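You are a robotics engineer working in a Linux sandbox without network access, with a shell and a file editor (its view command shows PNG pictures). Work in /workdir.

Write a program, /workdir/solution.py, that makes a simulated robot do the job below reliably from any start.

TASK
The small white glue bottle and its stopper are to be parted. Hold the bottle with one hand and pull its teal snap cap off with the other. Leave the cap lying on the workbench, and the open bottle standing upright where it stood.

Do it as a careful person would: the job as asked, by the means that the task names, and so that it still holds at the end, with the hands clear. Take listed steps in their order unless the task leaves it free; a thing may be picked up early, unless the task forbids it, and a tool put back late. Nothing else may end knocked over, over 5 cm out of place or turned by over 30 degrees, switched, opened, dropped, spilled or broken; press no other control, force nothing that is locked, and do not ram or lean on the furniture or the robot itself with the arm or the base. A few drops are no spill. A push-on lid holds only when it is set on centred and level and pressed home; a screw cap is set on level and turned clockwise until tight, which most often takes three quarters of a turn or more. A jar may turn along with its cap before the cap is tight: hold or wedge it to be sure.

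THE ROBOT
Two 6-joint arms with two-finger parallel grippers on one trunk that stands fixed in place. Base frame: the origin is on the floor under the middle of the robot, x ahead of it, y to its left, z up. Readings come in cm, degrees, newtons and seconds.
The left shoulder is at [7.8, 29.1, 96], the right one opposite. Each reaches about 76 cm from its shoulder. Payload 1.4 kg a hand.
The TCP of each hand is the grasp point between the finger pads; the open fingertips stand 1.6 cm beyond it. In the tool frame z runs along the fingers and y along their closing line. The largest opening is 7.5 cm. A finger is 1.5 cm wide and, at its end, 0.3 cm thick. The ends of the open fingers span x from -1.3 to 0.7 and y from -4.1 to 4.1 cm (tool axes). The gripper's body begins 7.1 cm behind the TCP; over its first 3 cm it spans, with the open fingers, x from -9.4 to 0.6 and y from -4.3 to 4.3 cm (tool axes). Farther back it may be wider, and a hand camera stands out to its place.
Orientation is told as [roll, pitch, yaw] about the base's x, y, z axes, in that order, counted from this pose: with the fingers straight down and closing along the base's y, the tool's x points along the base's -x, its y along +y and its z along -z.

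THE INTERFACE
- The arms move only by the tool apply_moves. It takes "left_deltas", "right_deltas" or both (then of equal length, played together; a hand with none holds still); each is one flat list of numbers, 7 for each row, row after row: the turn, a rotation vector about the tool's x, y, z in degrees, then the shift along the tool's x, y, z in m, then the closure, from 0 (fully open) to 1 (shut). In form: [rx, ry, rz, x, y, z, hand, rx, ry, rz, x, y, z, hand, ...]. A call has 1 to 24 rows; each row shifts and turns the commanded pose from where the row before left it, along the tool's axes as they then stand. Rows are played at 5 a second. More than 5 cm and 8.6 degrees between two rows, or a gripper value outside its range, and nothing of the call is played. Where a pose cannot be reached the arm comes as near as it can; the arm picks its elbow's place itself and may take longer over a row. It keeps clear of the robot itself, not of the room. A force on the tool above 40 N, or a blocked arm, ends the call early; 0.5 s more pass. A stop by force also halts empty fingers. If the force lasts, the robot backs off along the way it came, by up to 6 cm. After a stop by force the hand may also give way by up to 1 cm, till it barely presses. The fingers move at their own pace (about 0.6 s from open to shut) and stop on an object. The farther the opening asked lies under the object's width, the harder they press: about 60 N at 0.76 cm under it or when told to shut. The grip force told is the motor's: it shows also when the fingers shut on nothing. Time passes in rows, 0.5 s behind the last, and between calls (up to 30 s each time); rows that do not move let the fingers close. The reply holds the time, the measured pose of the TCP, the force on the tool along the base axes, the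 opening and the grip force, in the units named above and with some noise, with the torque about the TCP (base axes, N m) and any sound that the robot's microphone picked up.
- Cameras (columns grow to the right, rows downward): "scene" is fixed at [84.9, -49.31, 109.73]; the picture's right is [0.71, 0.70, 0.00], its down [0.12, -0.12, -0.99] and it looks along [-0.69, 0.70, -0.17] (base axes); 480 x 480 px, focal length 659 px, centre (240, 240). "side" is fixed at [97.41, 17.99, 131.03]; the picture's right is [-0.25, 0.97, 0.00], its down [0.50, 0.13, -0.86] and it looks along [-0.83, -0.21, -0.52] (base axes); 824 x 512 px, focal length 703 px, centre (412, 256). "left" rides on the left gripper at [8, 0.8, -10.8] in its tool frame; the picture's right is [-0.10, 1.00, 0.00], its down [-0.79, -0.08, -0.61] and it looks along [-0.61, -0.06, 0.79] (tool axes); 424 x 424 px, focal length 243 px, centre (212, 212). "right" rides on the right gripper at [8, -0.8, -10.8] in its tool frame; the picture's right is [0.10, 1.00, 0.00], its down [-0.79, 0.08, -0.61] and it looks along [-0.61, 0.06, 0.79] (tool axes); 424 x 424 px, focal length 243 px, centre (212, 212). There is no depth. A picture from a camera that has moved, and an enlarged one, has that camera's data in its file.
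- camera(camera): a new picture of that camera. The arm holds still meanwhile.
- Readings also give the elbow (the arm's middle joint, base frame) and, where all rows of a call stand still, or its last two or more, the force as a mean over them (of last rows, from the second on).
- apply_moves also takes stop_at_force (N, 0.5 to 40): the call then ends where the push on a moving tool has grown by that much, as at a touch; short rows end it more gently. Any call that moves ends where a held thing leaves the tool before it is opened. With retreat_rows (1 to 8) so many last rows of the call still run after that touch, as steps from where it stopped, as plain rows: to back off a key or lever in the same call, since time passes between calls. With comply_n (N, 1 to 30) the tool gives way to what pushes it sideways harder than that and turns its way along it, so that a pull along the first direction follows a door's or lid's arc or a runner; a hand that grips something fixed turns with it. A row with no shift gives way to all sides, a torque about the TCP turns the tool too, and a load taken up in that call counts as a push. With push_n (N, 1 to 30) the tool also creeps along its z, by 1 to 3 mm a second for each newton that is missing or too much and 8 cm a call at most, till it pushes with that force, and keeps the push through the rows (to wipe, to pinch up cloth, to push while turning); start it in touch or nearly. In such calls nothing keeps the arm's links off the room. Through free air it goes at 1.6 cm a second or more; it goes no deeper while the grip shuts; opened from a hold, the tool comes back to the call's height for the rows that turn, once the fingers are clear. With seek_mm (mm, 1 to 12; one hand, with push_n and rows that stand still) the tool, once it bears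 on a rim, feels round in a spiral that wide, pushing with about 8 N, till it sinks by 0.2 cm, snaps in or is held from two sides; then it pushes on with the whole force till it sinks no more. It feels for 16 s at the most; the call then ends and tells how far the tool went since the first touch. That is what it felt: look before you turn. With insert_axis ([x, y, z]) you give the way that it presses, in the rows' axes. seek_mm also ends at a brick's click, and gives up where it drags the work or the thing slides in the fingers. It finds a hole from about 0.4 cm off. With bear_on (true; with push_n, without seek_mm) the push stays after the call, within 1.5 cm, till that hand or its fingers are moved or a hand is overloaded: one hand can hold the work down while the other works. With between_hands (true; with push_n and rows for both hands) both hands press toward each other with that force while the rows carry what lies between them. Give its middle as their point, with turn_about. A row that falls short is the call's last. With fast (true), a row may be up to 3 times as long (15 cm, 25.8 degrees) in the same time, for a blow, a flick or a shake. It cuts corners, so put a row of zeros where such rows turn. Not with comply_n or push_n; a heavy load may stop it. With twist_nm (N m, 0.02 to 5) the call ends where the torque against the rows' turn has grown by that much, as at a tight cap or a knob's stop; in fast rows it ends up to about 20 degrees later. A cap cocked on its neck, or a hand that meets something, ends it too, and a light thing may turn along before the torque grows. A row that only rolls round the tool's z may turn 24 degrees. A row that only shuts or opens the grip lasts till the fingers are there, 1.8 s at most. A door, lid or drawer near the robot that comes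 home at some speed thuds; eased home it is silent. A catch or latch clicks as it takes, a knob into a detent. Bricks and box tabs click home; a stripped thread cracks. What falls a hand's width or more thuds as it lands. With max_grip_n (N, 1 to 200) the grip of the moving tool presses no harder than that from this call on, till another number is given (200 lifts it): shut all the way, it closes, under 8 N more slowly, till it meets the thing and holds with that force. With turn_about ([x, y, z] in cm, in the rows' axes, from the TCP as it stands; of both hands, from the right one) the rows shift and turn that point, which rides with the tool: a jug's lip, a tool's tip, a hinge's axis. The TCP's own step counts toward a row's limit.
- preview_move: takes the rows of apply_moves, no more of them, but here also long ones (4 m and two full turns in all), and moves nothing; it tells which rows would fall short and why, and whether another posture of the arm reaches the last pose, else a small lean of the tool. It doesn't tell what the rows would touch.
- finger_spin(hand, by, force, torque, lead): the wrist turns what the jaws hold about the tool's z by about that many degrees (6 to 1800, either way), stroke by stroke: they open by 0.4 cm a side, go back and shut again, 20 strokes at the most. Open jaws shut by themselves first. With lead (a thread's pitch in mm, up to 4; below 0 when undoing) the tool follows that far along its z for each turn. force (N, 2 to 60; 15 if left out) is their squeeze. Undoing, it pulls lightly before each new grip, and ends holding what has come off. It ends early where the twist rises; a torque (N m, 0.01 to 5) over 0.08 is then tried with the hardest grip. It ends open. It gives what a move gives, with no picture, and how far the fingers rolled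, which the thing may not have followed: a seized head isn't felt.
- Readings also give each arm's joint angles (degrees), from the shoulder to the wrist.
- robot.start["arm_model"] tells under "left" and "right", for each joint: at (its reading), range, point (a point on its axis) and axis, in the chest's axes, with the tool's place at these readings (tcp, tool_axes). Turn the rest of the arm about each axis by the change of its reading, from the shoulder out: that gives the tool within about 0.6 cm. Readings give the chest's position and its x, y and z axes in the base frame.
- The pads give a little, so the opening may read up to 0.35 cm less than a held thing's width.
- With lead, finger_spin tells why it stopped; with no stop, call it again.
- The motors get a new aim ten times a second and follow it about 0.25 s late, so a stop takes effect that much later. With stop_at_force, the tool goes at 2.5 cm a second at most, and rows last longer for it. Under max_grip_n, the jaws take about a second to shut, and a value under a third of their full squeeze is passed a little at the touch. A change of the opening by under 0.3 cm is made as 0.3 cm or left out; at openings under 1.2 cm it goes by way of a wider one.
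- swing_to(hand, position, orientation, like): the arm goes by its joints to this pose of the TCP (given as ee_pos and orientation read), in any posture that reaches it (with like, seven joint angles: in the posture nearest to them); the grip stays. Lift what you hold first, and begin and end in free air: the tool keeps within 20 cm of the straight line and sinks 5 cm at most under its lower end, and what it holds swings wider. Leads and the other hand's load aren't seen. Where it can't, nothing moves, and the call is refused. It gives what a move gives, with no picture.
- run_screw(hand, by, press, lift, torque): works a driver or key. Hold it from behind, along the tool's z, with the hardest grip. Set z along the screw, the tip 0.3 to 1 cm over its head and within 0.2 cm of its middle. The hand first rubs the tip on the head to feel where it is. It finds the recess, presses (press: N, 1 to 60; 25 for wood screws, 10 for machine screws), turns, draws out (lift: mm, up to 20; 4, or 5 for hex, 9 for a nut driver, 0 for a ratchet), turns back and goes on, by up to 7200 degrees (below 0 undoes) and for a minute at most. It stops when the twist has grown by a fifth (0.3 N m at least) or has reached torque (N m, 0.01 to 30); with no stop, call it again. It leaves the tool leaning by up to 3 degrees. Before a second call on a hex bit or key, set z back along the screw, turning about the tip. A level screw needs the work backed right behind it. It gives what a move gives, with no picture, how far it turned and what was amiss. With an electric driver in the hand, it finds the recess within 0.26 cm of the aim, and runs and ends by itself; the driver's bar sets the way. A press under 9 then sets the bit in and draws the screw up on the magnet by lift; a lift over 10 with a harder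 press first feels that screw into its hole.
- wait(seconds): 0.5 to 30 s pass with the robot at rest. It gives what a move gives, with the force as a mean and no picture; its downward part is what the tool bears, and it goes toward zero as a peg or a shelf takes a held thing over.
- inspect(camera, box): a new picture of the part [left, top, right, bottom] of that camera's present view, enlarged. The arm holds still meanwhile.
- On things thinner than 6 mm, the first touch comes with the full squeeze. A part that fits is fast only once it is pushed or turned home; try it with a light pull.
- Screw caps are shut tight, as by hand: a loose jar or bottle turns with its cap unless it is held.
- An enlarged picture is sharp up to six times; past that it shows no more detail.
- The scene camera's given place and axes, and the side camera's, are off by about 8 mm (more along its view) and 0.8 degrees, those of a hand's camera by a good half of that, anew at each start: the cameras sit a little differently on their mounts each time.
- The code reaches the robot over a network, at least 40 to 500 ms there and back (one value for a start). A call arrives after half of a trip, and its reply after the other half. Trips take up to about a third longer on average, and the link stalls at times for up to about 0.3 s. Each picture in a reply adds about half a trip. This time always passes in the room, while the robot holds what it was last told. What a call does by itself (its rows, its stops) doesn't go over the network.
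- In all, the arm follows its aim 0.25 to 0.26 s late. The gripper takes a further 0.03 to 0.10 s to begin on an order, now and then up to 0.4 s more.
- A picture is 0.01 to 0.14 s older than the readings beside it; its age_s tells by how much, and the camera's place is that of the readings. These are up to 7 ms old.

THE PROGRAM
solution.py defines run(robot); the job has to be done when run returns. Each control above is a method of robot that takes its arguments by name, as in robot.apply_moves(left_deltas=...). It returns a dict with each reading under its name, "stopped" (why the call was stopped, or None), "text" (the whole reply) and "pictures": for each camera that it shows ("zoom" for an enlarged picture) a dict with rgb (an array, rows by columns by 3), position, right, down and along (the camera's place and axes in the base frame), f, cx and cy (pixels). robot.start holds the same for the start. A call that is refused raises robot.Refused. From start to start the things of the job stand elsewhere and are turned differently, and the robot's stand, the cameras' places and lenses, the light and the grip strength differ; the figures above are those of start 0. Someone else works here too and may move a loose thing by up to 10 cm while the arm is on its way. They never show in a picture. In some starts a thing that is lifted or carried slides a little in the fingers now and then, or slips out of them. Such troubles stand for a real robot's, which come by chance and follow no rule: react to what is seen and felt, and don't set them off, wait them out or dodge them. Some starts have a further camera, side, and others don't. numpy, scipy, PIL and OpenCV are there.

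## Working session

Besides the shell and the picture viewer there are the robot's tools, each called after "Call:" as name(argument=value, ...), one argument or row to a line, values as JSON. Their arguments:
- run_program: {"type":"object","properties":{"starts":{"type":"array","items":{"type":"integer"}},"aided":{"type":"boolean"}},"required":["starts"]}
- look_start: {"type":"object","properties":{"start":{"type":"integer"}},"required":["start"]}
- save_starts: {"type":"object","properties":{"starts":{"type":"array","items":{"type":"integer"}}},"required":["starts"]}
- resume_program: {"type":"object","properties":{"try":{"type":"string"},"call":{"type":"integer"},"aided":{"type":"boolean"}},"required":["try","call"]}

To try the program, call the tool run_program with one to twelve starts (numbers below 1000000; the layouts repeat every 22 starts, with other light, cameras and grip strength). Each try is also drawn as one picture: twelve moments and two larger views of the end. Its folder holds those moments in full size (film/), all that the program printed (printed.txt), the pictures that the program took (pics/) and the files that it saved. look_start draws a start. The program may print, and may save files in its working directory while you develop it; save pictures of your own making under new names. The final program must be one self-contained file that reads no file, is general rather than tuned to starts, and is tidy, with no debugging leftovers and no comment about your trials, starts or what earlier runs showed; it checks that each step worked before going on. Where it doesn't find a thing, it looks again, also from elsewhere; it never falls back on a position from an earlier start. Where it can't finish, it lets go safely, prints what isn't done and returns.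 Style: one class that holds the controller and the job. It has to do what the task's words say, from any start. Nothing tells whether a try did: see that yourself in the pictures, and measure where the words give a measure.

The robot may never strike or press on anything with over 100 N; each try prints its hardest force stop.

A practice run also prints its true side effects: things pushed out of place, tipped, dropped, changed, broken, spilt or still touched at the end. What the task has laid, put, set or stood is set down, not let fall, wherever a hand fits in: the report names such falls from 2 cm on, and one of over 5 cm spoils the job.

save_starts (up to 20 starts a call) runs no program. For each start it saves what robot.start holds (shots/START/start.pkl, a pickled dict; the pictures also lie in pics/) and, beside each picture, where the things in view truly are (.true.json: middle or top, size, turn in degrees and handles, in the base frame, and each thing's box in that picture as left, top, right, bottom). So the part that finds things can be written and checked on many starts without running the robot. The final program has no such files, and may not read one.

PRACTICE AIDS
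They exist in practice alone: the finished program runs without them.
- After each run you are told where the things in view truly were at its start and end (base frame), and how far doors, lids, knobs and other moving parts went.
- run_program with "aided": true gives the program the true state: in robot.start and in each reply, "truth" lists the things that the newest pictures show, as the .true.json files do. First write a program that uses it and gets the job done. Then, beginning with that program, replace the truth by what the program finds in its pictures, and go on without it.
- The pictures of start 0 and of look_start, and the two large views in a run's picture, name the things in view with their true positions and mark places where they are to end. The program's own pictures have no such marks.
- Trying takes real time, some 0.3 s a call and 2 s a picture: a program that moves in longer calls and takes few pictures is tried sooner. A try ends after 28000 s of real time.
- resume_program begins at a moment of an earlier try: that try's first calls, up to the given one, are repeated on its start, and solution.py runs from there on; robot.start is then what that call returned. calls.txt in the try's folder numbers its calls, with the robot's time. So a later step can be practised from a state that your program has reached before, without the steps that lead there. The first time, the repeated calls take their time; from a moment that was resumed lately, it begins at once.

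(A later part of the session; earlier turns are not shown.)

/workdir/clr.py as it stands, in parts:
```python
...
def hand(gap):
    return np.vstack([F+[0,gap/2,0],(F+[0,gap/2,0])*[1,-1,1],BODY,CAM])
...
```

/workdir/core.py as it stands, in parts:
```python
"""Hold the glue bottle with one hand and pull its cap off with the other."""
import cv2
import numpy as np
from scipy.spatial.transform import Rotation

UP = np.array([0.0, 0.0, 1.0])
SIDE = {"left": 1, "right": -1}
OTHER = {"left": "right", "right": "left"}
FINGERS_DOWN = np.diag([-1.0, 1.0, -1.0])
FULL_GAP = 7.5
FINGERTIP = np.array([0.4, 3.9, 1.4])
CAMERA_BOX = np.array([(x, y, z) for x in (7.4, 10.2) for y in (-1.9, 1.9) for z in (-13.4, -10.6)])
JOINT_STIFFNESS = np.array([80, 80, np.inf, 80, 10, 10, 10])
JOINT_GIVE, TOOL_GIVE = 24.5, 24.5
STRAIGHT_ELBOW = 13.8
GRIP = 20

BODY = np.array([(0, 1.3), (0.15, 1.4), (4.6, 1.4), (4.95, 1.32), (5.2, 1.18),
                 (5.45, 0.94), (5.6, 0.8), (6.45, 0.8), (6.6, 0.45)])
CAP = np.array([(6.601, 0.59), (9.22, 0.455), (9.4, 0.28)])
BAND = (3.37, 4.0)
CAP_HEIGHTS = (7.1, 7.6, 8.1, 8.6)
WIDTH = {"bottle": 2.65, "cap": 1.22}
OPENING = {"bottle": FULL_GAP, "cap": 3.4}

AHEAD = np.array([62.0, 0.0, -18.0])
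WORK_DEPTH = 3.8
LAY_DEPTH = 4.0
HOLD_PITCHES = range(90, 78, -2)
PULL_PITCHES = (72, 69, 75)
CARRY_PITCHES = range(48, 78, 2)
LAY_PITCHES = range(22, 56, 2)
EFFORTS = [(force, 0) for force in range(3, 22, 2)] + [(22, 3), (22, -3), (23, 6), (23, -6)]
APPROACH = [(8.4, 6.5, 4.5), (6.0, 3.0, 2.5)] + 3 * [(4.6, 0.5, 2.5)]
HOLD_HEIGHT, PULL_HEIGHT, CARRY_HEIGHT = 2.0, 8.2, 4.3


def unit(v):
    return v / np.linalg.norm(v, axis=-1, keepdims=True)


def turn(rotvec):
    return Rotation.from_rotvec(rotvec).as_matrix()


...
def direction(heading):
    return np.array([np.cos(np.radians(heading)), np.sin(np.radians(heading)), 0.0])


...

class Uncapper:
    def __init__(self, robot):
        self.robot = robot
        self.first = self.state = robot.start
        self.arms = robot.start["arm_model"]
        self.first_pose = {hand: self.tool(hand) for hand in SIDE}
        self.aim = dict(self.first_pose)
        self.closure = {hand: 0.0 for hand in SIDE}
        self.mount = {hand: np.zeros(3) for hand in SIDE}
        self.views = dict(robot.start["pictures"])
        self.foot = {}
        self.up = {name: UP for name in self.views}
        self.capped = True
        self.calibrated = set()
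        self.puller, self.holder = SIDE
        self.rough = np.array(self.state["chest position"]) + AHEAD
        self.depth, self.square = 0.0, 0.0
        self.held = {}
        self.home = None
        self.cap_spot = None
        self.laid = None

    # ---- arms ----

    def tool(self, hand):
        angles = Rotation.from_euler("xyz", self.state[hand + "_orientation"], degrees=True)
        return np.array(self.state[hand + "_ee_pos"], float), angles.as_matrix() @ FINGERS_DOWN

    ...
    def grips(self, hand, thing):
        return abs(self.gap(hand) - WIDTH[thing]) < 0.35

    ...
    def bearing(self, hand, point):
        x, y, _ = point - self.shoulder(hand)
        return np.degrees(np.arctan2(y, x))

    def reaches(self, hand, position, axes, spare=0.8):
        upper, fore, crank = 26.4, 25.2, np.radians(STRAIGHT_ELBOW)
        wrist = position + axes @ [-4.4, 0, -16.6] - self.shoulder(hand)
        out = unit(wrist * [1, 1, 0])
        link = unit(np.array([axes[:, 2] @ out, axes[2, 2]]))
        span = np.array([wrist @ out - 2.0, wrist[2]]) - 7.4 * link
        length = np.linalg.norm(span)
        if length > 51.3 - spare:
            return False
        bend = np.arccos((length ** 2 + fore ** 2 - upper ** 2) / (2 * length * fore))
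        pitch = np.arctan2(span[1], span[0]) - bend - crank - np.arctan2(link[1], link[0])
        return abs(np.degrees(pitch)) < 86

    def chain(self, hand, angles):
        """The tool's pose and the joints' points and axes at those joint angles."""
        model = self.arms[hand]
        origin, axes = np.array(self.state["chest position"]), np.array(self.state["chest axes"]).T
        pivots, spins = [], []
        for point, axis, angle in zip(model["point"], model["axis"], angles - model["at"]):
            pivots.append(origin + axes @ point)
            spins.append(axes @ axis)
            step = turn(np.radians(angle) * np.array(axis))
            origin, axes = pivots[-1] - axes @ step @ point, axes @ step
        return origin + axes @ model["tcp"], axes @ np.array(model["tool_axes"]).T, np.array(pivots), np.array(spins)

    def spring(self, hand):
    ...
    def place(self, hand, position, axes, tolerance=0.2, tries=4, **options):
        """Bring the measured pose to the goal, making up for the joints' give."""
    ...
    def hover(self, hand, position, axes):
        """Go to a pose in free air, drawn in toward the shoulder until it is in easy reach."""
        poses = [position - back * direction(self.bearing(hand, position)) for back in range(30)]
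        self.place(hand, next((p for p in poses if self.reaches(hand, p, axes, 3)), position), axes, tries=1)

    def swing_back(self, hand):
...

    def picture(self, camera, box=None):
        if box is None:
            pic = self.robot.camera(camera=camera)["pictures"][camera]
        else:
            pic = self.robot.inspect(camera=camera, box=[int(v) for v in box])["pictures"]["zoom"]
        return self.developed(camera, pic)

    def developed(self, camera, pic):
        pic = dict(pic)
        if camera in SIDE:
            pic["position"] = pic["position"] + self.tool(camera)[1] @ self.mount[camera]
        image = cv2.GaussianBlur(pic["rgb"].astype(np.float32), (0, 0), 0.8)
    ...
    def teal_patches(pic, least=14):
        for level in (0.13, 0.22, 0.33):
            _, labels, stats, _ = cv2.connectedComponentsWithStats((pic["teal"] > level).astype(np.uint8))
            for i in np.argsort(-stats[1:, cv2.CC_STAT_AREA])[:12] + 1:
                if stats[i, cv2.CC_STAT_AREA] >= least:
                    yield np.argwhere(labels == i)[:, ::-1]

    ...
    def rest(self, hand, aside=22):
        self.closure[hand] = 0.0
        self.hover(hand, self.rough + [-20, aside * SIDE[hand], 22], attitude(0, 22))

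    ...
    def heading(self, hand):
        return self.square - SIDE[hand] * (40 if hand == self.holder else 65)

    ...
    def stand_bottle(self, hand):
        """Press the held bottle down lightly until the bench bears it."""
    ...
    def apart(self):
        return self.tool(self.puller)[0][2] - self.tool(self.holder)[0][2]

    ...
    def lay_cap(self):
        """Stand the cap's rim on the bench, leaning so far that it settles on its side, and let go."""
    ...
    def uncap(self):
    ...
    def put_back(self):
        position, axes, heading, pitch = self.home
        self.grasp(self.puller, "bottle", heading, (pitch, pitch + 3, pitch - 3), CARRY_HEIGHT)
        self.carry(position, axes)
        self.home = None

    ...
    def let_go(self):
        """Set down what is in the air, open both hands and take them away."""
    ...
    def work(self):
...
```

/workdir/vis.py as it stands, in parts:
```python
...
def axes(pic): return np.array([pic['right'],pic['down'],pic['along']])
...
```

```bash
cd /workdir && sed -n 330,900p core.py
```

```text
        edge = 12 * drop if teal_only else np.where(teal[:, None], contrast / 2 + 6 * drop, contrast)
        steps = steps[3:-3]
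        peak = (edge[:, 1:-1] >= edge[:, 2:]) & (edge[:, 1:-1] > edge[:, :-2])
        best = np.argmax(peak * np.sqrt(edge[:, 1:-1]) * np.exp(-0.5 * (steps / width) ** 2), 1)
        each = np.arange(len(points))
        a, b, c = (edge[each, best + i] for i in range(3))
        found = peak[each, best]
        fine = found * 0.25 * (a - c) / np.minimum(a - 2 * b + c, -1e-6)
        return (steps[best] + fine) / scale, found * np.minimum(b, 1) ** 2, np.median(scale)

    def fit_bottle(self, pic, foot, up, lean):
        """Draw the bottle's outline onto the picture's edges; gives (score, foot, axis).

        The girth is left partly free, as a brightly lit flank makes the bottle look slimmer.
        """
        axis, (middle, girth) = up, (5.5, 0.15) if self.capped else (3.5, 0.02)
        for stage, reach in enumerate((0.7, 0.5, 0.3, 0.2, 0.2, 0.14, 0.1, 0.08, 0.08)):
            points, normals, teal = self.outline(pic, foot, axis)
            teal_only = stage < 4
            if teal.sum() < 15:
                return 0.0, foot, axis
            if teal_only:
                points, normals, teal = points[teal], normals[teal], teal[teal]
            offsets, clarity, scale = self.edge_offsets(pic, points, normals, teal, reach, teal_only)
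            pivot = foot + middle * axis
            first = unit(np.cross(axis, pivot - pic["position"]))
            tilts = np.array([first, np.cross(axis, first)])
            swell = (points - pivot) @ first * (normals @ first)
            jacobian = np.c_[normals, np.cross(points - pivot, normals) @ tilts.T, swell]
            prior = np.diag([0.02] * 3 + [lean ** -2] * 2 + [girth ** -2])
            upright = np.r_[0, 0, 0, tilts @ np.cross(axis, up), 0]
            change, spread = np.zeros(6), max(reach / 3, 0.67 / scale, 0.025)
            for _ in range(5):
                weights = clarity / (1 + ((offsets - jacobian @ change) / spread) ** 2) ** 2 / (2.5 * spread) ** 2
                weighted = jacobian.T * weights
                change = np.linalg.solve(weighted @ jacobian + prior, weighted @ offsets + prior @ upright)
            axis = turn(change[3:5] @ tilts) @ axis
            foot = pivot + change[:3] - middle * axis
        good = (np.abs(offsets - jacobian @ change) < max(0.06, 1 / scale)) & (clarity > 0.25)
        return (2 * good[teal].mean() + good[~teal].sum() / max((~teal).sum(), 10)) / 3, foot, axis

    @staticmethod
    def tealness(pic, foot, axis, heights, radius):
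        """How teal the bottle's near side is at those heights."""
        front = unit(np.cross(axis, np.cross(pic["position"] - foot, axis)))
        angles = np.linspace(-0.9, 0.9, 7)[:, None]
        ring = radius * (np.cos(angles) * front + np.sin(angles) * np.cross(axis, front))
        uv = project(pic, foot + np.array(heights)[:, None, None] * axis + ring)
        return np.percentile(sample(pic["teal"], uv) * in_view(pic, uv, 0), 60)

    @staticmethod
    def teal_patches(pic, least=14):
        for level in (0.13, 0.22, 0.33):
            _, labels, stats, _ = cv2.connectedComponentsWithStats((pic["teal"] > level).astype(np.uint8))
            for i in np.argsort(-stats[1:, cv2.CC_STAT_AREA])[:12] + 1:
                if stats[i, cv2.CC_STAT_AREA] >= least:
                    yield np.argwhere(labels == i)[:, ::-1]

    @staticmethod
    def extent(pic, pixels, up):
        """A patch's line of sight, the level direction across it, and its angular height and width."""
        rays = ray(pic, pixels)
        sight = unit(rays.mean(0))
        sideways = unit(np.cross(up, sight))
        tall, wide = (np.ptp(np.percentile(rays @ axis, [1, 99])) + 1 / pic["f"]
                      for axis in (np.cross(sight, sideways), sideways))
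        return sight, sideways, tall, wide

    def bottle_guesses(self, pic, up):
        """Where the foot would be if a teal patch were the cap, or the label's band."""
        guesses = []
        for pixels in self.teal_patches(pic):
            sight, sideways, tall, wide = self.extent(pic, pixels, up)
            steep = abs(sight @ up)
            flat = np.sqrt(1 - steep ** 2)
            if self.capped and 1.1 < tall / wide < 5:
                foot = pic["position"] + sight * (2.72 * flat + 0.9 * steep) / tall - 7.95 * up
            elif 1.5 < wide / tall < 7:
                foot = pic["position"] + sight * (2.75 / wide - 1.1 * flat) + 1.1 * np.cross(sideways, up) - 3.68 * up
            else:
                continue
            if all(np.linalg.norm(foot - g) > 0.04 * np.linalg.norm(foot - pic["position"]) for g in guesses):
                guesses.append(foot)
        return guesses

    def teal_places(self, pic):
        """Where on the bench the bottle would stand if a teal speck were part of it, likeliest first."""
        mark, places = 7.95 if self.capped else 3.68, []
        for pixels in self.teal_patches(pic, least=4):
            sight = ray(pic, pixels.mean(0))
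            distance = (self.rough[2] + mark - pic["position"][2]) / min(sight[2], -0.05)
            place = pic["position"] + distance * sight - mark * UP
            if np.linalg.norm(place - self.rough) < 45 and all(np.linalg.norm(place - other) > 5 for other in places):
                places.append(place)
        return sorted(places, key=lambda place: np.linalg.norm(place - self.rough))

    def find_bottle(self, camera, pic, near, within):
        """The best upright bottle in the picture not farther than `within` from `near`, or None."""
        up, lean = self.up[camera], 0.05 if camera in SIDE else 0.015
        fits = []
        for guess in self.bottle_guesses(pic, up) + [near]:
            if np.linalg.norm(guess - near) > within + 0.3 * np.linalg.norm(near - pic["position"]):
                continue
            score, foot, axis = self.fit_bottle(pic, guess, up, lean)
            marked = (self.tealness(pic, foot, axis, CAP_HEIGHTS, 0.5) if self.capped
                      else self.tealness(pic, foot, axis, (3.47, 3.9), 1.4))
            plain = self.tealness(pic, foot, axis, (4.3, 4.6, 4.9), 1.38)
            standing = axis @ UP > 0.95 and abs(foot[2] - self.rough[2]) < 12
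            if score > 0.45 and marked > max(0.12, plain + 0.1) and standing and np.linalg.norm(foot - near) < within:
                fits.append((score, foot, axis))
        return max(fits, key=lambda fit: fit[0], default=None)

    def sight(self, camera, within=14.0):
        """Look for the bottle about where this camera expects it; gives how far off it was, or None."""
        expected = self.foot[camera]
        pic = self.close_up(camera, expected + 4.7 * UP, 8.0)
        fit = self.find_bottle(camera, pic, expected, within)
        if fit is None or np.linalg.norm(fit[1] - expected) > 4:
            fit = self.find_bottle(camera, self.picture(camera), expected, within) or fit
            if fit is None:
                return None
            fit = self.find_bottle(camera, self.close_up(camera, fit[1] + 4.7 * UP, 8.0), fit[1], 6.0)
            if fit is None:
                return None
        _, foot, up = fit
        middle = expected + 5 * self.up[camera]
        change, line = foot + 5 * up - middle, unit(middle - pic["position"])
        if pic["position"][2] < foot[2] - 1:
            # From below the bench top the foot is hidden, so the range is only half trusted.
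            change -= 0.5 * (change @ line) * line
        self.foot[camera], self.up[camera] = middle + change - 5 * up, up
        return np.linalg.norm(change)

    def scan(self, camera):
        """Search one camera's whole view for the bottle, enlarging the likely places."""
        self.up[camera] = UP
        pic = self.picture(camera)
        fit = self.find_bottle(camera, pic, self.rough, 45)
        for place in ([fit[1]] if fit else []) + self.teal_places(pic)[:2]:
            self.foot[camera] = place
            if self.sight(camera) is not None:
                return True
        return False

    @staticmethod
    def find_fingertip(pic, point, side):
        """The pixel of a dark fingertip against the bench, or None."""
        scale = pic["f"] / np.linalg.norm(point - pic["position"])
        half = int(0.9 * scale)
        y, x = np.mgrid[-half:half + 1, -half:half + 1] / scale
        wedge = (y > 0) & (x * side > -0.12 - 0.1 * y) & (x * side < 0.12 + 0.5 * y)
        kernel = np.where(wedge, -1 / wedge.sum(), 1 / (~wedge).sum()).astype(np.float32)
        response = cv2.filter2D(np.log(pic["grey"] + 15), -1, kernel)
        pixels = np.indices(response.shape).transpose(1, 2, 0)[..., ::-1]
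        response[np.linalg.norm(pixels - project(pic, point), axis=-1) > 1.3 * scale] = -9
        steps = np.arange(-60, 60) * 0.01 * scale
        grid = pixels.reshape(-1, 2)[response.argmax()] + np.stack(np.meshgrid(steps, steps), -1)
        patch = sample(pic["grey"], grid)
        dark = patch < (np.median(patch[:30]) + patch[95:, 50:70].mean()) / 2
        labels = cv2.connectedComponents(dark.astype(np.uint8))[1]
        if response.max() < 0.5 or not dark[100, 60]:
            return None
        rows, columns = np.nonzero(labels == labels[100, 60])
        end = rows < np.percentile(rows, 0.5) + 25
        if rows.min() < 5 or np.ptp(columns[end]) > 60:
            return None
        return grid[rows[end], columns[end]].mean(0)

    def calibrate(self, hand):
        """Find where the hand's camera really sits, from its view of the two open fingertips."""
        position, axes = self.tool(hand)
        pic = self.close_up(hand, position + axes @ (FINGERTIP * [1, 0, 1]), 5.9)
        lhs, rhs = [], []
        for side in (-1, 1):
            tip = position + axes @ (FINGERTIP * [1, side, 1])
            pixel = self.find_fingertip(pic, tip, side)
            if pixel is None:
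                return False
            across = np.eye(3) - np.outer(ray(pic, pixel), ray(pic, pixel))
            lhs.append(across)
            rhs.append(across @ (tip - pic["position"]))
        offset, misfit = np.linalg.lstsq(np.vstack(lhs), np.concatenate(rhs), rcond=None)[:2]
        if misfit[0] > 0.15 ** 2 or np.linalg.norm(offset) > 2.2:
            return False
        self.mount[hand] = self.mount[hand] + axes.T @ offset
        return True

    def find_edge(self, hand, spot):
        """The bench's front edge: its distance from a spot on the bench and the heading square to it.

        Of the lines where the picture turns bright, the nearer count for more: the others lie under the top.
        """
        pic, up = self.picture(hand), self.up[hand]
        light = np.log(pic["grey"] + 40)
        depths, along = np.arange(-26, 0.5, 0.1), np.arange(-16, 16.1, 0.5)
        best = (0.0, None, None)
        for heading in np.arange(-20, 20.1, 0.5):
            inward = levelling(up) @ direction(heading)
            uv = project(pic, spot + depths[:, None, None] * inward + along[:, None] * np.cross(up, inward))
            values, visible = sample(light, uv), in_view(pic, uv)
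            visible = visible[8:] & visible[:-8]
            rise = np.clip(values[8:] - values[:-8], -0.1, 1) + np.clip(values[5:-3] - values[3:-5], -0.1, 1)
            scores = (rise * visible).sum(1) / np.maximum(visible.sum(1), 20) * np.exp(depths[4:-4] / 25)
            if scores.max() > best[0]:
                best = scores.max(), -depths[scores.argmax() + 4], heading
        return (best[1], best[2] * (abs(best[2]) > 12)) if best[0] > 0.3 else None

    def free_spot(self, hand):
        """A bare piece of bench near the edge, on that hand's side of the bottle."""
        pic, level = self.picture(hand), levelling(self.up[hand])
        inward, aside = level @ direction(self.square), level @ direction(self.square + 90 * SIDE[hand])
        across, along = np.meshgrid(np.arange(-2, 5, 0.25), np.arange(-4, 4, 0.25))
        patch = across[..., None] * inward + along[..., None] * aside
        spots = [self.foot[hand] + (LAY_DEPTH - self.depth) * inward + away * aside for away in (14, 17, 20, 23)]
        colours = np.array([sample(pic["soft"], project(pic, spot + patch)).reshape(-1, 3) for spot in spots])
        unevenness = np.percentile(np.linalg.norm(colours - np.median(colours, (0, 1)), axis=-1), 97, axis=1)
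        stretch = np.linalg.norm(spots - self.shoulder(hand), axis=1)
        return spots[np.argmin(np.maximum(unevenness, 3.0) + 0.1 * stretch)]

    def find_cap(self, hand):
        """Whether the loose cap is seen lying or standing on the bench; None if it is not seen."""
        pic, foot, up = self.picture(hand), self.foot[hand], self.up[hand]
        for pixels in self.teal_patches(pic):
            sight, _, tall, wide = self.extent(pic, pixels, up)
            distance = ((foot - pic["position"]) @ up + 0.6) / min(sight @ up, -1e-3)
            beside_bottle = abs((foot - pic["position"]) @ unit(np.cross(up, sight))) > 1.5
            if beside_bottle and distance < 60 and 0.7 < min(tall, wide) * distance and 1.3 < max(tall, wide) * distance < 4.5:
                return "standing" if tall > 2.15 * wide else "lying"
        return None

    # ---- the job ----

    def stance(self, hand, heading, pitches, height, back, foot=None):
        """The pose before the bottle with the first pitch that is in reach and keeps the camera off the bench."""
        level = levelling(self.up[hand])
        offset = height * UP - back * direction(heading)
        position = (self.foot[hand] if foot is None else foot) + level @ offset
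        depth = self.depth if foot is None else self.depth + (foot - self.foot[hand]) @ direction(self.square)
        for pitch in pitches:
            axes = attitude(heading, pitch)
            camera = offset + CAMERA_BOX @ axes.T
            clear = (camera[:, 2] > 0.6) | (camera @ direction(self.square) < -depth - 0.6)
            if clear.all() and self.reaches(hand, position, level @ axes):
                return position, level @ axes
        return None

    def take_stance(self, hand, *stance, **options):
        pose = self.stance(hand, *stance)
        if pose is None:
            raise RuntimeError("out of reach")
        self.place(hand, *pose, **options)

    def look_from(self, hand, *stance, drift=2.5, **options):
        """Take up a stance before the bottle and see that it is still there."""
        self.take_stance(hand, *stance, **options)
        off = self.sight(hand)
        if off is None or off > drift:
            raise RuntimeError("the bottle is not where it was last seen")
        return off

    def grasp(self, hand, thing, heading, pitches, height):
        """Close in on the bottle, looking at every stage, and grip it at that height."""
        if self.stance(hand, heading, pitches, height, 0.5) is None:
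            raise RuntimeError("the " + thing + " is out of reach")
        self.fingers(hand, OPENING[thing])
        for lowest, back, drift in APPROACH:
            if self.look_from(hand, heading, pitches, max(height, lowest), back, drift=drift) < 0.35 and back < 1:
                break
        self.take_stance(hand, heading, pitches, height, 0.5, tries=7)
        self.fingers(hand, 0, GRIP)
        if not self.grips(hand, thing):
            raise RuntimeError("the fingers did not close on the " + thing)
        self.held[hand] = thing

    def release(self, hand):
        """Open the fingers and take them up and back."""
        position, axes = self.tool(hand)
        self.fingers(hand, FULL_GAP if self.gap(hand) > 3.6 else OPENING[self.held.get(hand, "cap")])
        self.held.pop(hand, None)
        if self.state[hand + "_joint angles"][3] < STRAIGHT_ELBOW:
            self.swing_back(hand)
        elif position[2] < self.rough[2] + 16:
            heading = np.degrees(np.arctan2(-axes[0, 1], axes[1, 1]))
            pitch = np.clip(np.degrees(np.arccos(-axes[2, 2])), 40, 70)
            self.place(hand, position - 3 * direction(heading) + 3 * UP, axes, tries=1, step=1.5)
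            self.place(hand, position - 6 * direction(heading) + 12 * UP, attitude(heading, pitch), tries=1)

    def rest(self, hand, aside=22):
        self.closure[hand] = 0.0
        self.hover(hand, self.rough + [-20, aside * SIDE[hand], 22], attitude(0, 22))

    def locate(self):
        """Find the bottle from afar: with the fixed cameras, else with the hands' from several places."""
        looks = [(camera, None) for camera in ("scene", "side") if camera in self.views]
        looks += [(hand, swing) for swing in (0, -25, 25) for hand in (self.puller, self.holder)]
        for camera, swing in looks:
            if swing is not None:
                heading = self.bearing(camera, self.rough) + swing
                self.hover(camera, self.rough - 20 * direction(heading - swing) + 19 * UP, attitude(heading, 38))
            found = self.scan(camera)
            if found:
                self.rough = self.foot[camera]
                self.foot.update({hand: self.rough for hand in SIDE})
                self.up.update({hand: UP for hand in SIDE})
            if swing is not None:
                self.rest(camera)
            if found:
                return
        raise RuntimeError("the bottle was not found")

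    def get_ready(self):
        """Share out the hands and calibrate their cameras."""
        if self.capped and self.home is None:
            self.puller = "left" if self.rough[1] > self.state["chest position"][1] else "right"
            self.holder = OTHER[self.puller]
        for hand in SIDE:
            for aside in (22, 27, 17):
                self.rest(hand, aside)
                if hand in self.calibrated or self.calibrate(hand):
                    self.calibrated.add(hand)
                    break

    def measure(self, hand):
        """See that the bottle stands, and how far it is from the bench's edge; two looks must agree on that."""
        depths = [self.depth]
        for height, back in ((9.5, 11), (13, 13), (16, 15)):
            self.look_from(hand, self.bearing(hand, self.rough), (54, 62), height, back, drift=8, tries=1)
            edge = self.find_edge(hand, self.foot[hand])
            if edge is None:
                continue
            if any(abs(edge[0] - depth) < 1.2 for depth in depths):
                self.depth, self.square = edge
                return
            depths.append(edge[0])
        raise RuntimeError("the bench's edge was not found")

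    def heading(self, hand):
        return self.square - SIDE[hand] * (40 if hand == self.holder else 65)

    def way_to_edge(self):
        """The least shift that brings the bottle to where the level hand's camera hangs free and both hands reach."""
        inward, aside = direction(self.square), direction(self.square + 90 * SIDE[self.holder])
        for along in range(0, 31, 2):
            for depth in ([self.depth] if self.depth < 5 else []) + [WORK_DEPTH]:
                way = (depth - self.depth) * inward + along * aside
                if all(self.stance(hand, self.heading(hand), pitches, height, 0, self.foot[hand] + way + inward)
                       for hand, pitches, height in ((self.holder, HOLD_PITCHES, HOLD_HEIGHT),
                                                     (self.puller, PULL_PITCHES, PULL_HEIGHT))):
                    return way
        raise RuntimeError("there is no place that both hands reach")

    def carry(self, goal, goal_axes):
        """Carry the gripped bottle just over the bench until the tool is at the goal, and stand it there."""
        hand = self.puller
        position, axes = self.tool(hand)
        self.shift(hand, (position[2] + 1.3 - self.aim[hand][0][2]) * UP, step=0.7)
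        self.shift(hand, 0.8 * unit(goal - position), step=0.5)
        for share in np.linspace(0, 1, int(np.linalg.norm(goal - position) / 2) + 2)[1:]:
            self.place(hand, position + share * (goal - position) + 1.2 * UP,
                       turn(share * rotvec(goal_axes @ axes.T)) @ axes, tolerance=0.4, tries=3, step=0.5)
        self.place(hand, goal + 0.2 * UP, goal_axes, tolerance=0.3, tries=3, step=0.5)
        self.stand_bottle(hand)
        way = (self.tool(hand)[0] - position) * [1, 1, 0]
        self.rough = self.rough + way
        self.foot = {camera: foot + way for camera, foot in self.foot.items()}
        self.depth += way @ direction(self.square)
        self.release(hand)

    def stand_bottle(self, hand):
        """Press the held bottle down lightly until the bench bears it."""
        command = self.spring(hand)
        for force in (1, 2, 3, 4, 5, 6):
            height = self.tool(hand)[0][2]
            self.move({hand: command(-force)}, step=0.4)
            if force > 1 and height - self.tool(hand)[0][2] < 0.25:
                self.move({hand: command(1.5 - force)})
                return
        raise RuntimeError("the bench was not felt")

    def fetch(self):
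        """Bring the bottle to where both hands can work on it."""
        for _ in range(3):
            way = self.way_to_edge()
            if not way.any():
                return
            heading = self.bearing(self.puller, self.rough)
            self.grasp(self.puller, "bottle", heading, CARRY_PITCHES, CARRY_HEIGHT)
            position, axes = self.tool(self.puller)
            if self.home is None:
                self.home = position, axes, heading, np.degrees(np.arccos(-axes[:, 2] @ self.up[self.puller]))
            self.carry(position + way, axes)
            self.measure(self.puller)
        raise RuntimeError("the bottle could not be brought within reach of both hands")

    def apart(self):
        return self.tool(self.puller)[0][2] - self.tool(self.holder)[0][2]

    def pull(self):
        """Press the bottle onto the bench and draw the cap up harder and harder until it comes off."""
        holder, puller = self.holder, self.puller
        press, draw = self.spring(holder), self.spring(puller)
        (seat, axes), seated = self.aim[puller], self.apart()
        for force, rock in EFFORTS:
            before = self.apart()
            position, bent = draw(force)
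            rocked = turn(np.radians(rock) * direction(self.heading(puller))) @ bent
            try:
                self.move({holder: press(-force - 2), puller: (position, rocked)}, step=1, degrees=2,
                          max_grip_n=GRIP + force ** 2 / 12)
            finally:
                self.capped = self.apart() < before + 2.5 and "pop" not in str(self.state.get("heard"))
            if not self.capped:
                self.move({holder: press(-1), puller: (seat + 7 * UP + 2 * direction(self.square), axes)})
                self.capped = self.apart() < seated + 4
                break
        if self.capped:
            self.move({holder: press(0), puller: draw(0)})
            raise RuntimeError("the cap did not come off")

    def lay_cap(self):
        """Stand the cap's rim on the bench, leaning so far that it settles on its side, and let go."""
        hand, heading = self.puller, self.bearing(self.puller, self.cap_spot)
        self.take_stance(hand, heading, LAY_PITCHES, 6, 0, self.cap_spot, tolerance=0.5, tries=2)
        edge = self.find_edge(hand, self.cap_spot)
        if edge is not None and edge[0] < LAY_DEPTH - 0.5:
            self.cap_spot = self.cap_spot + min(LAY_DEPTH - edge[0], 2.5) * direction(self.square)
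            self.take_stance(hand, heading, LAY_PITCHES, 6, 0, self.cap_spot, tolerance=0.5, tries=2)
        self.touch_down(hand)
        self.shift(hand, 1.0 * direction(heading), step=0.5)
        self.laid = self.tool(hand), heading
        self.fingers(hand, 2.2)
        self.held.pop(hand)
        self.shift(hand, 4 * UP - direction(heading), step=0.7)
        self.release(hand)

    def tip_cap(self):
        """Lay down a cap that stayed standing, with a nudge of the fingertips."""
        hand, ((position, axes), heading) = self.puller, self.laid
        self.closure[hand] = 0.92
        for back, height, tries in ((5, 6, 2), (5, 1.3, 3), (0, 1.3, 1), (3, 6, 1)):
            self.place(hand, position - back * direction(heading) + height * UP, axes, tries=tries, step=1.2)

    def uncap(self):
        self.fetch()
        self.rest(self.puller)
        self.cap_spot = self.free_spot(self.puller)
        self.measure(self.holder)
        self.grasp(self.holder, "bottle", self.heading(self.holder), HOLD_PITCHES, HOLD_HEIGHT)
        self.look_from(self.puller, self.heading(self.puller), (70, 60), 10, 11, drift=6, tries=1)
        self.grasp(self.puller, "cap", self.heading(self.puller), PULL_PITCHES, PULL_HEIGHT)
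        self.pull()
        self.lay_cap()
        self.release(self.holder)
        self.rest(self.holder)

    def put_back(self):
        position, axes, heading, pitch = self.home
        self.grasp(self.puller, "bottle", heading, (pitch, pitch + 3, pitch - 3), CARRY_HEIGHT)
        self.carry(position, axes)
        self.home = None

    def check_bottle(self):
        """See that the bottle stands, and whether a cap that seemed to come off is still on."""
        hand = self.puller
        self.measure(hand)
        if not self.capped:
            pic = self.close_up(hand, self.foot[hand] + 4.7 * UP, 8.0)
            self.capped = self.tealness(pic, self.foot[hand], self.up[hand], (6.9, 7.2, 7.5), 0.25) > 0.15

    def check_cap(self):
        """Look for the cap, where it was laid and then more widely; True if it lies on the bench."""
        hand = self.puller
        for heading, height, back in ((-35, 10, 12), (-35, 10, 12), (0, 16, 20), (30, 14, 16), (-60, 14, 10)):
            self.take_stance(hand, self.square + heading * SIDE[hand], (54, 62), height, back, self.cap_spot, tries=1)
            cap = self.find_cap(hand)
            if cap == "lying":
                return True
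            if cap == "standing" and self.laid is not None:
                self.tip_cap()
                self.closure[hand] = 0.0
        return False

    def set_down(self, hand):
        if self.grips(hand, "bottle") and self.held.get(hand) == "bottle":
            self.stand_bottle(hand)
        elif self.grips(hand, "cap") and self.held.get(hand) == "cap" and not self.capped:
            self.lay_cap()

    def let_go(self):
        """Set down what is in the air, open both hands and take them away."""
        for hand in (self.puller, self.holder):
            for step in (self.set_down, self.release, self.rest):
                try:
                    step(hand)
                except (RuntimeError, self.robot.Refused) as trouble:
                    print(f"The {hand} hand could not let go as planned: {trouble}")

    def work(self):
        self.locate()
        self.get_ready()
        self.check_bottle()
        if self.capped:
            self.uncap()
            self.check_bottle()
            if self.capped:
                raise RuntimeError("the cap is still on")
        if self.home is not None:
            self.put_back()
            self.measure(self.puller)
        if not self.check_cap():
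            print("Not done: the cap is off, but was not seen lying on the bench.")
        self.rest(self.puller)

    def run(self):
        for _ in range(6):
            try:
                return self.work()
            except (RuntimeError, self.robot.Refused) as trouble:
                print("Setback:", trouble)
                self.let_go()
        print("Not done:", "the cap is still on." if self.capped else "the open bottle was not seen standing in its place.")
```

```bash
cd /workdir && cat dev.py tail.py fault.py; ls runs | tail -30
```

```text
import pickle
np.set_printoptions(precision=2,suppress=True,linewidth=220)
class Dev(Uncapper):
    def __init__(self,robot):
        self.logf=open('log.txt','w');self.n=0;self.data=[]
        super().__init__(robot)
    def log(self,*a): print(*a,file=self.logf,flush=True)
    def rep(self,h,tag):
        p,R=self.tool(h);cp,cR=self.aim[h];l=self.state
        self.log(tag,h[0],'t%.0f'%l['clock'],p,'lag',p-cp,np.round(np.degrees(rotvec(R@cR.T)),1),'F',l[h+'_ft_force'],'gap',l[h+'_finger_gap'],l[h+'_finger_force'],'q4',l[h+'_joint angles'][3],'q5',l[h+'_joint angles'][4],l['stopped'] or '',*[f'{k}:{v}' for k,v in l.items() if 'sound' in k or 'hear' in k])
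    def move(self,goals,*a,**k):
        try: super().move(goals,*a,**k)
        finally:
            for h in goals:self.rep(h,'mv')
    def place(self,hand,position,axes,*a,**k):
        super().place(hand,position,axes,*a,**k);self.log('  placed',self.tool(hand)[0]-position)
    def picture(self,camera,box=None):
        pic=super().picture(camera,box);self.n+=1;pic['n']=self.n;return pic
    def find_bottle(self,camera,pic,near,within):
        f=super().find_bottle(camera,pic,near,within)
        im=pic['rgb'][...,::-1].copy()
        if f is not None:
            P,N,t=self.outline(pic,f[1],f[2])
            for u,tt in zip(project(pic,P),t): cv2.circle(im,tuple(map(int,np.round(u*8))),6,(0,0,255) if tt else (255,0,0),-1,cv2.LINE_AA,3)
        cv2.imwrite('fit_%02d_%s.jpg'%(pic.get('n',0),camera),im[::-1,::-1] if camera in SIDE else im)
        self.data.append(dict(camera=camera,pic={k:v for k,v in pic.items() if k not in('teal','soft','grey')},near=near,within=within,held=dict(self.held),holder=self.holder,depth=self.depth,square=self.square,up=self.up[camera],capped=self.capped,fit=f))
        self.log('FIT',pic.get('n'),camera,None if f is None else ('%.2f'%f[0],f[1],'d',f[1]+5*f[2]-near-5*self.up[camera],np.round(np.degrees(f[2][:2]),1),'teal %.2f %.2f %.2f'%(self.tealness(pic,f[1],f[2],(7.1,7.6,8.1,8.6),.5),self.tealness(pic,f[1],f[2],(3.47,3.9),1.4),self.tealness(pic,f[1],f[2],(4.3,4.6,4.9),1.38))))
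        return f
    def calibrate(self,hand):
        r=super().calibrate(hand);self.log('CAL',hand,r,self.mount[hand]);return r
    def find_edge(self,hand,spot):
        r=super().find_edge(hand,spot);self.log('EDGE',r);return r
    def spring(self,hand):
        f=super().spring(hand)
        def g(F):
            if hand==self.puller and F>0:self.lastF=F
            return f(F)
        return g
    def save(self):
        pickle.dump({k:getattr(self,k) for k in self.__dict__ if k not in('robot','logf','data','views','first')},open('state.pkl','wb'))

def _wrap(name):
    def f(self,*a,**k):
        self.log('==',name,*[x for x in a if isinstance(x,(str,int,float))])
        if name in('pull','lay_cap','carry'):self.save()
        r=getattr(Uncapper,name)(self,*a,**k)
        if name in('way_to_edge','free_spot','find_cap'):self.log('  ->',r)
        return r
    setattr(Dev,name,f)
for _n in 'locate get_ready way_to_edge free_spot grasp release carry pull lay_cap put_back touch_down let_go check stand_bottle find_cap tip_cap check_bottle check_cap measure'.split():
    if hasattr(Uncapper,_n):_wrap(_n)

def run(robot):
    import traceback
    d=Dev(robot)
    try: d.run();print('F',getattr(d,'lastF',None))
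    except Exception as e:
        d.log(traceback.format_exc());print('FAIL',repr(e)[:150])
FAULTS={0:'stand',1:'stand',2:'drop1',3:'drop2',4:'moved1',5:'moved2',6:'moved3',8:'weak',9:'noscene',10:'slipcap',11:'dropcap',12:'push',7:'push',13:'stand',14:'noscene',15:'drop1',16:'drop2',17:'stand',18:'slipcap',19:'push',20:'noscene',21:'moved3'}
class Faulty(Dev):
    fault=None;carries=0;ingrasp=0
    def hit(self,name):
        if self.fault==name:self.fault=None;self.log('!!! FAULT',name);return True
    def lie(self,d):
        self.rough=self.rough+d;self.foot={k:v+d for k,v in self.foot.items()}
    def locate(self):
        super().locate()
        if self.hit('moved1'):self.lie(np.array([-5,7.5,0]))
    def measure(self,hand):
        if hand==self.holder and self.hit('moved2'):self.lie(np.array([2,-9,0]))
        super().measure(hand)
    def sight(self,camera,*a,**k):
        if camera==self.holder and self.tool(camera)[0][2]<self.foot[camera][2]+7 and self.hit('moved3'):self.lie(np.array([0,7.,0]))
        return super().sight(camera,*a,**k)
    def carry(self,goal,axes):
        self.carries+=1
        if self.hit('drop%d'%self.carries):
            h=self.puller;p,R=self.tool(h);self.shift(h,UP);self.place(h,p+1.2*UP,R,tolerance=.4,tries=3,step=.7)
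            self.closure[h]=.55;self.shift(h,(goal-p)*.5,step=.8);self.fingers(h,0.0 if False else 3.6);raise RuntimeError('injected slip')
        super().carry(goal,axes)
    def pull(self):
        global EFFORTS
        keep=EFFORTS
        if self.hit('weak'):EFFORTS=keep[:3]
        if self.hit('slipcap'):
            self.fingers(self.puller,2.0);self.shift(self.puller,4*UP);self.fingers(self.puller,0);self.capped=False;raise RuntimeError('injected: left the tool')
        try:super().pull()
        finally:EFFORTS=keep
    def lay_cap(self):
        global LAY_PITCHES
        keep=LAY_PITCHES
        if self.hit('dropcap'):
            self.shift(self.puller,(self.cap_spot+8*UP-self.tool(self.puller)[0])*.6);self.fingers(self.puller,2.2);self.fingers(self.puller,0);raise RuntimeError('injected: left the tool')
        if self.hit('stand'):
            h=self.puller;hd=self.bearing(h,self.cap_spot)
            lv=levelling(self.up[h]);self.place(h,self.cap_spot+6*UP,lv@attitude(hd,66),tolerance=.5,tries=2)
            self.touch_down(h);self.laid=(self.tool(h)[0],self.stance(h,hd,LAY_PITCHES,6,0,self.cap_spot)[1]),hd;self.fingers(h,2.2);self.held.pop(h);self.shift(h,4*UP,step=.7);self.release(h);return
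        super().lay_cap()
def run(robot):
    import traceback
    s=min(FAULTS,key=lambda s:np.abs(np.array(pickle.load(open('/workdir/shots/%d/start.pkl'%s,'rb'))['pictures']['scene']['position'])-robot.start['pictures']['scene']['position']).sum())
    d=Faulty(robot);d.fault=FAULTS[s];print('fault',s,d.fault)
    try:
        if d.hit('noscene'):d.views.pop('scene');d.views.pop('side',None)
        if d.hit('push'):
            d.locate();d.get_ready();d.measure(d.puller);h=d.puller
            d.grasp(h,'bottle',d.bearing(h,d.rough),CARRY_PITCHES,CARRY_HEIGHT);p,R=d.tool(h)
            d.carry(p+[3,7*SIDE[h],0],R);d.rest(h)
        d.run();print('F',getattr(d,'lastF',None))
    except Exception as e:
        d.log(traceback.format_exc());print('FAIL',repr(e)[:150])
033_start216
033_start217
033_start218
033_start219
033_start220
033_start221
034_start201
034_start222
034_start224
034_start225
034_start227
034_start229
034_start230
034_start231
034_start232
034_start234
034_start235
034_start237
035_start223
035_start226
035_start228
035_start233
035_start236
035_start238
035_start239
035_start240
035_start241
035_start244
035_start245
035_start246
```

```bash
cd /workdir && cp core.py core_v3.py && python - <<'EOF'
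s=open('core.py').read()
def rep(a,b):
    global s
    assert s.count(a)==1,(s.count(a),a)
    s=s.replace(a,b)

head_end=s.index('def unit(v):')
s='''"""Hold the glue bottle with one hand and pull its cap off with the other.

The holding hand has to come in level, which its camera allows only at the bench's edge. A bottle
that stands farther in is therefore brought there first, and is put back once its cap is off.
Lengths are in cm, forces in newtons, headings and pitches in degrees.
"""
import cv2
import numpy as np
from scipy.spatial.transform import Rotation

UP = np.array([0.0, 0.0, 1.0])
SIDE = {"left": 1, "right": -1}
OTHER = {"left": "right", "right": "left"}

# The hands, in tool axes.
FINGERS_DOWN = np.diag([-1.0, 1.0, -1.0])
FULL_GAP = 7.5
FINGERTIP = np.array([0.4, 3.9, 1.4])
CAMERA_BOX = np.array([(x, y, z) for x in (7.4, 10.2) for y in (-1.9, 1.9) for z in (-13.4, -10.6)])

# The arms: the joints' stiffness (N m a radian), and how far a command may lead a joint (degrees) or the tool.
JOINT_STIFFNESS = np.array([80, 80, np.inf, 80, 10, 10, 10])
JOINT_GIVE, TOOL_GIVE = 24.5, 24.5
STRAIGHT_ELBOW = 13.8

# The bottle: profiles as (height, radius), the label's teal band, and the fingers' gaps on and round each part.
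BODY = np.array([(0, 1.3), (0.15, 1.4), (4.6, 1.4), (4.95, 1.32), (5.2, 1.18),
                 (5.45, 0.94), (5.6, 0.8), (6.45, 0.8), (6.6, 0.45)])
CAP = np.array([(6.601, 0.59), (9.22, 0.455), (9.4, 0.28)])
BAND = (3.37, 4.0)
CAP_HEIGHTS = (7.1, 7.6, 8.1, 8.6)
WIDTH = {"bottle": 2.65, "cap": 1.22}
OPENING = {"bottle": FULL_GAP, "cap": 3.4}

# Where the search begins, from the chest, and how far from the bench's edge the work is done.
AHEAD = np.array([62.0, 0.0, -18.0])
WORK_DEPTH, LAY_DEPTH = 3.8, 4.0

# The grips: squeeze, heights on the bottle, and the pitches to try in turn.
GRIP = 20
HOLD_HEIGHT, PULL_HEIGHT, CARRY_HEIGHT = 2.0, 8.2, 4.3
HOLD_PITCHES = range(90, 78, -2)
PULL_PITCHES = (72, 69, 75)
CARRY_PITCHES = range(48, 78, 2)
LAY_PITCHES = range(22, 56, 2)

# Stages of closing in: (least height, distance before the bottle, how far off the bottle may be seen).
APPROACH = [(8.4, 6.5, 4.5), (6.0, 3.0, 2.5)] + 3 * [(4.6, 0.5, 2.5)]
# Stages of the pull: (force, degrees by which the cap is rocked).
EFFORTS = [(force, 0) for force in range(3, 22, 2)] + [(22, 3), (22, -3), (23, 6), (23, -6)]
ATTEMPTS = 6


'''+s[head_end:]

rep('''class Uncapper:
    def __init__(self, robot):
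        self.robot = robot
''','''class Uncapper:
    """The controller and the job. A step that fails its check raises RuntimeError, and the job is taken up anew."""

    def __init__(self, robot):
        self.robot = robot
        self.troubles = (RuntimeError, ValueError, robot.Refused)
''')
rep('''        self.aim = dict(self.first_pose)
        self.closure = {hand: 0.0 for hand in SIDE}
        self.mount = {hand: np.zeros(3) for hand in SIDE}
        self.views = dict(robot.start["pictures"])
        self.foot = {}
        self.up = {name: UP for name in self.views}
        self.capped = True
        self.calibrated = set()
        self.puller, self.holder = SIDE
        self.rough = np.array(self.state["chest position"]) + AHEAD
        self.depth, self.square = 0.0, 0.0
        self.held = {}
        self.home = None
        self.cap_spot = None
        self.laid = None
''','''        self.aim = dict(self.first_pose)
        self.closure = {hand: 0.0 for hand in SIDE}
        self.puller, self.holder = SIDE
        self.held = {}
        self.views = dict(robot.start["pictures"])
        self.mount = {hand: np.zeros(3) for hand in SIDE}
        self.calibrated = set()
        # Each camera errs in its own way, so each keeps its own idea of the bottle's foot and of the vertical.
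        self.foot = {}
        self.up = {camera: UP for camera in self.views}
        self.rough = np.array(self.state["chest position"]) + AHEAD
        # The bottle's distance from the bench's edge, and the heading square to that edge.
        self.depth, self.square = 0.0, 0.0
        self.capped = True
        # The grip in which the bottle was taken from its place, and the one in which the cap was laid down.
        self.home, self.laid = None, None
        self.cap_spot = None
''')
rep('''    def tool(self, hand):
''','''    def tool(self, hand):
        """The measured position and axes of the hand."""
''')
rep('''    def reaches(self, hand, position, axes, spare=0.8):
''','''    def reaches(self, hand, position, axes, spare=0.8):
        """Whether the arm reaches the pose with some length to spare and without over-bending its wrist."""
''')
rep('''        return origin + axes @ model["tcp"], axes @ np.array(model["tool_axes"]).T, np.array(pivots), np.array(spins)
''','''        tool_axes = axes @ np.array(model["tool_axes"]).T
        return origin + axes @ model["tcp"], tool_axes, np.array(pivots), np.array(spins)
''')
rep('''        poses = [position - back * direction(self.bearing(hand, position)) for back in range(30)]
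        self.place(hand, next((p for p in poses if self.reaches(hand, p, axes, 3)), position), axes, tries=1)
''','''        outward = direction(self.bearing(hand, position))
        back = next((back for back in range(30) if self.reaches(hand, position - back * outward, axes, 3)), 0)
        self.place(hand, position - back * outward, axes, tries=1)
''')
rep('''    def picture(self, camera, box=None):
        if box is None:
            pic = self.robot.camera(camera=camera)["pictures"][camera]
        else:
            pic = self.robot.inspect(camera=camera, box=[int(v) for v in box])["pictures"]["zoom"]
        return self.developed(camera, pic)

    def developed(self, camera, pic):
        pic = dict(pic)
        if camera in SIDE:
''','''    def picture(self, camera, box=None):
        """A new picture, with the camera's corrected place and the channels that the searches use."""
        if box is None:
            pic = dict(self.robot.camera(camera=camera)["pictures"][camera])
        else:
            pic = dict(self.robot.inspect(camera=camera, box=[int(v) for v in box])["pictures"]["zoom"])
        if camera in SIDE:
''')
rep('''    def teal_patches(pic, least=14):
''','''    def teal_patches(pic, least=14):
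        """The pixels of each larger teal patch, at several strengths of colour."""
''')
rep('''            if beside_bottle and distance < 60 and 0.7 < min(tall, wide) * distance and 1.3 < max(tall, wide) * distance < 4.5:
''','''            cap_sized = 0.7 < min(tall, wide) * distance and 1.3 < max(tall, wide) * distance < 4.5
            if beside_bottle and cap_sized and distance < 60:
''')
rep('''    def rest(self, hand, aside=22):
''','''    def rest(self, hand, aside=22):
        """Wait with open fingers above the bench, well clear of the bottle."""
''')
rep('''    def heading(self, hand):
''','''    def heading(self, hand):
        """The direction from which that hand takes the bottle while both work on it."""
''')
rep('''    def apart(self):
''','''    def apart(self):
        """How far the pulling hand stands above the holding one."""
''')
rep('''    def uncap(self):
''','''    def uncap(self):
        """Hold the bottle, pull its cap off and lay it down, then let the bottle go."""
''')
rep('''    def put_back(self):
''','''    def put_back(self):
        """Return the open bottle to its place, in the same grip that took it from there."""
''')
rep('''        if self.grips(hand, "bottle") and self.held.get(hand) == "bottle":
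            self.stand_bottle(hand)
        elif self.grips(hand, "cap") and self.held.get(hand) == "cap" and not self.capped:
            self.lay_cap()
''','''        """Bring whatever the hand still holds down onto the bench."""
        thing = self.held.get(hand)
        if thing is None or not self.grips(hand, thing):
            return
        if thing == "bottle":
            self.stand_bottle(hand)
        elif not self.capped:
            self.lay_cap()
''')
rep('''                except (RuntimeError, self.robot.Refused) as trouble:
                    print(f"The''','''                except self.troubles as trouble:
                    print(f"The''')
rep('''    def work(self):
''','''    def work(self):
        """Do whatever part of the job is left, starting from a fresh look."""
''')
rep('''        for _ in range(6):
            try:
                return self.work()
            except (RuntimeError, self.robot.Refused) as trouble:
                print("Setback:", trouble)
                self.let_go()
        print("Not done:", "the cap is still on." if self.capped else "the open bottle was not seen standing in its place.")
''','''        for _ in range(ATTEMPTS):
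            try:
                return self.work()
            except self.troubles as trouble:
                print("Setback:", trouble)
                self.let_go()
        if self.capped:
            print("Not done: the cap is still on the bottle.")
        if self.home is not None:
            print("Not done: the bottle is not back where it stood.")
        if not self.capped:
            print("Not done: the open bottle was not seen standing in its place with the cap lying on the bench.")
''')
open('core.py','w').write(s)
EOF
awk 'length>120{print FILENAME": "FNR": "length}' core.py; python -m pyflakes core.py 2>&1 | head; grep -n "developed" *.py | head; cat core.py dev.py fault.py > solution.py; python -c "import ast;ast.parse(open('solution.py').read())"
```

```text
python3.13: No module named pyflakes
core_v0.py:162:        return self.developed(camera, pic)
core_v0.py:164:    def developed(self, camera, pic):
core_v1.py:220:        return self.developed(camera, pic)
core_v1.py:222:    def developed(self, camera, pic):
core_v2.py:223:        return self.developed(camera, pic)
core_v2.py:225:    def developed(self, camera, pic):
core_v3.py:248:        return self.developed(camera, pic)
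core_v3.py:250:    def developed(self, camera, pic):
exp4.py:12:        pic=self.developed('scene',self.views['scene'])
rp.py:25:        return u.developed('scene',p)
```

```bash
cd /workdir && sed -i "s/('robot','logf','data','views','first')/('robot','logf','data','views','first','troubles')/" dev.py && cat core.py dev.py fault.py > solution.py && grep -n "troubles" solution.py
```

```text
114:        self.troubles = (RuntimeError, ValueError, robot.Refused)
857:                except self.troubles as trouble:
881:            except self.troubles as trouble:
931:        pickle.dump({k:getattr(self,k) for k in self.__dict__ if k not in('robot','logf','data','views','first','troubles')},open('state.pkl','wb'))
```

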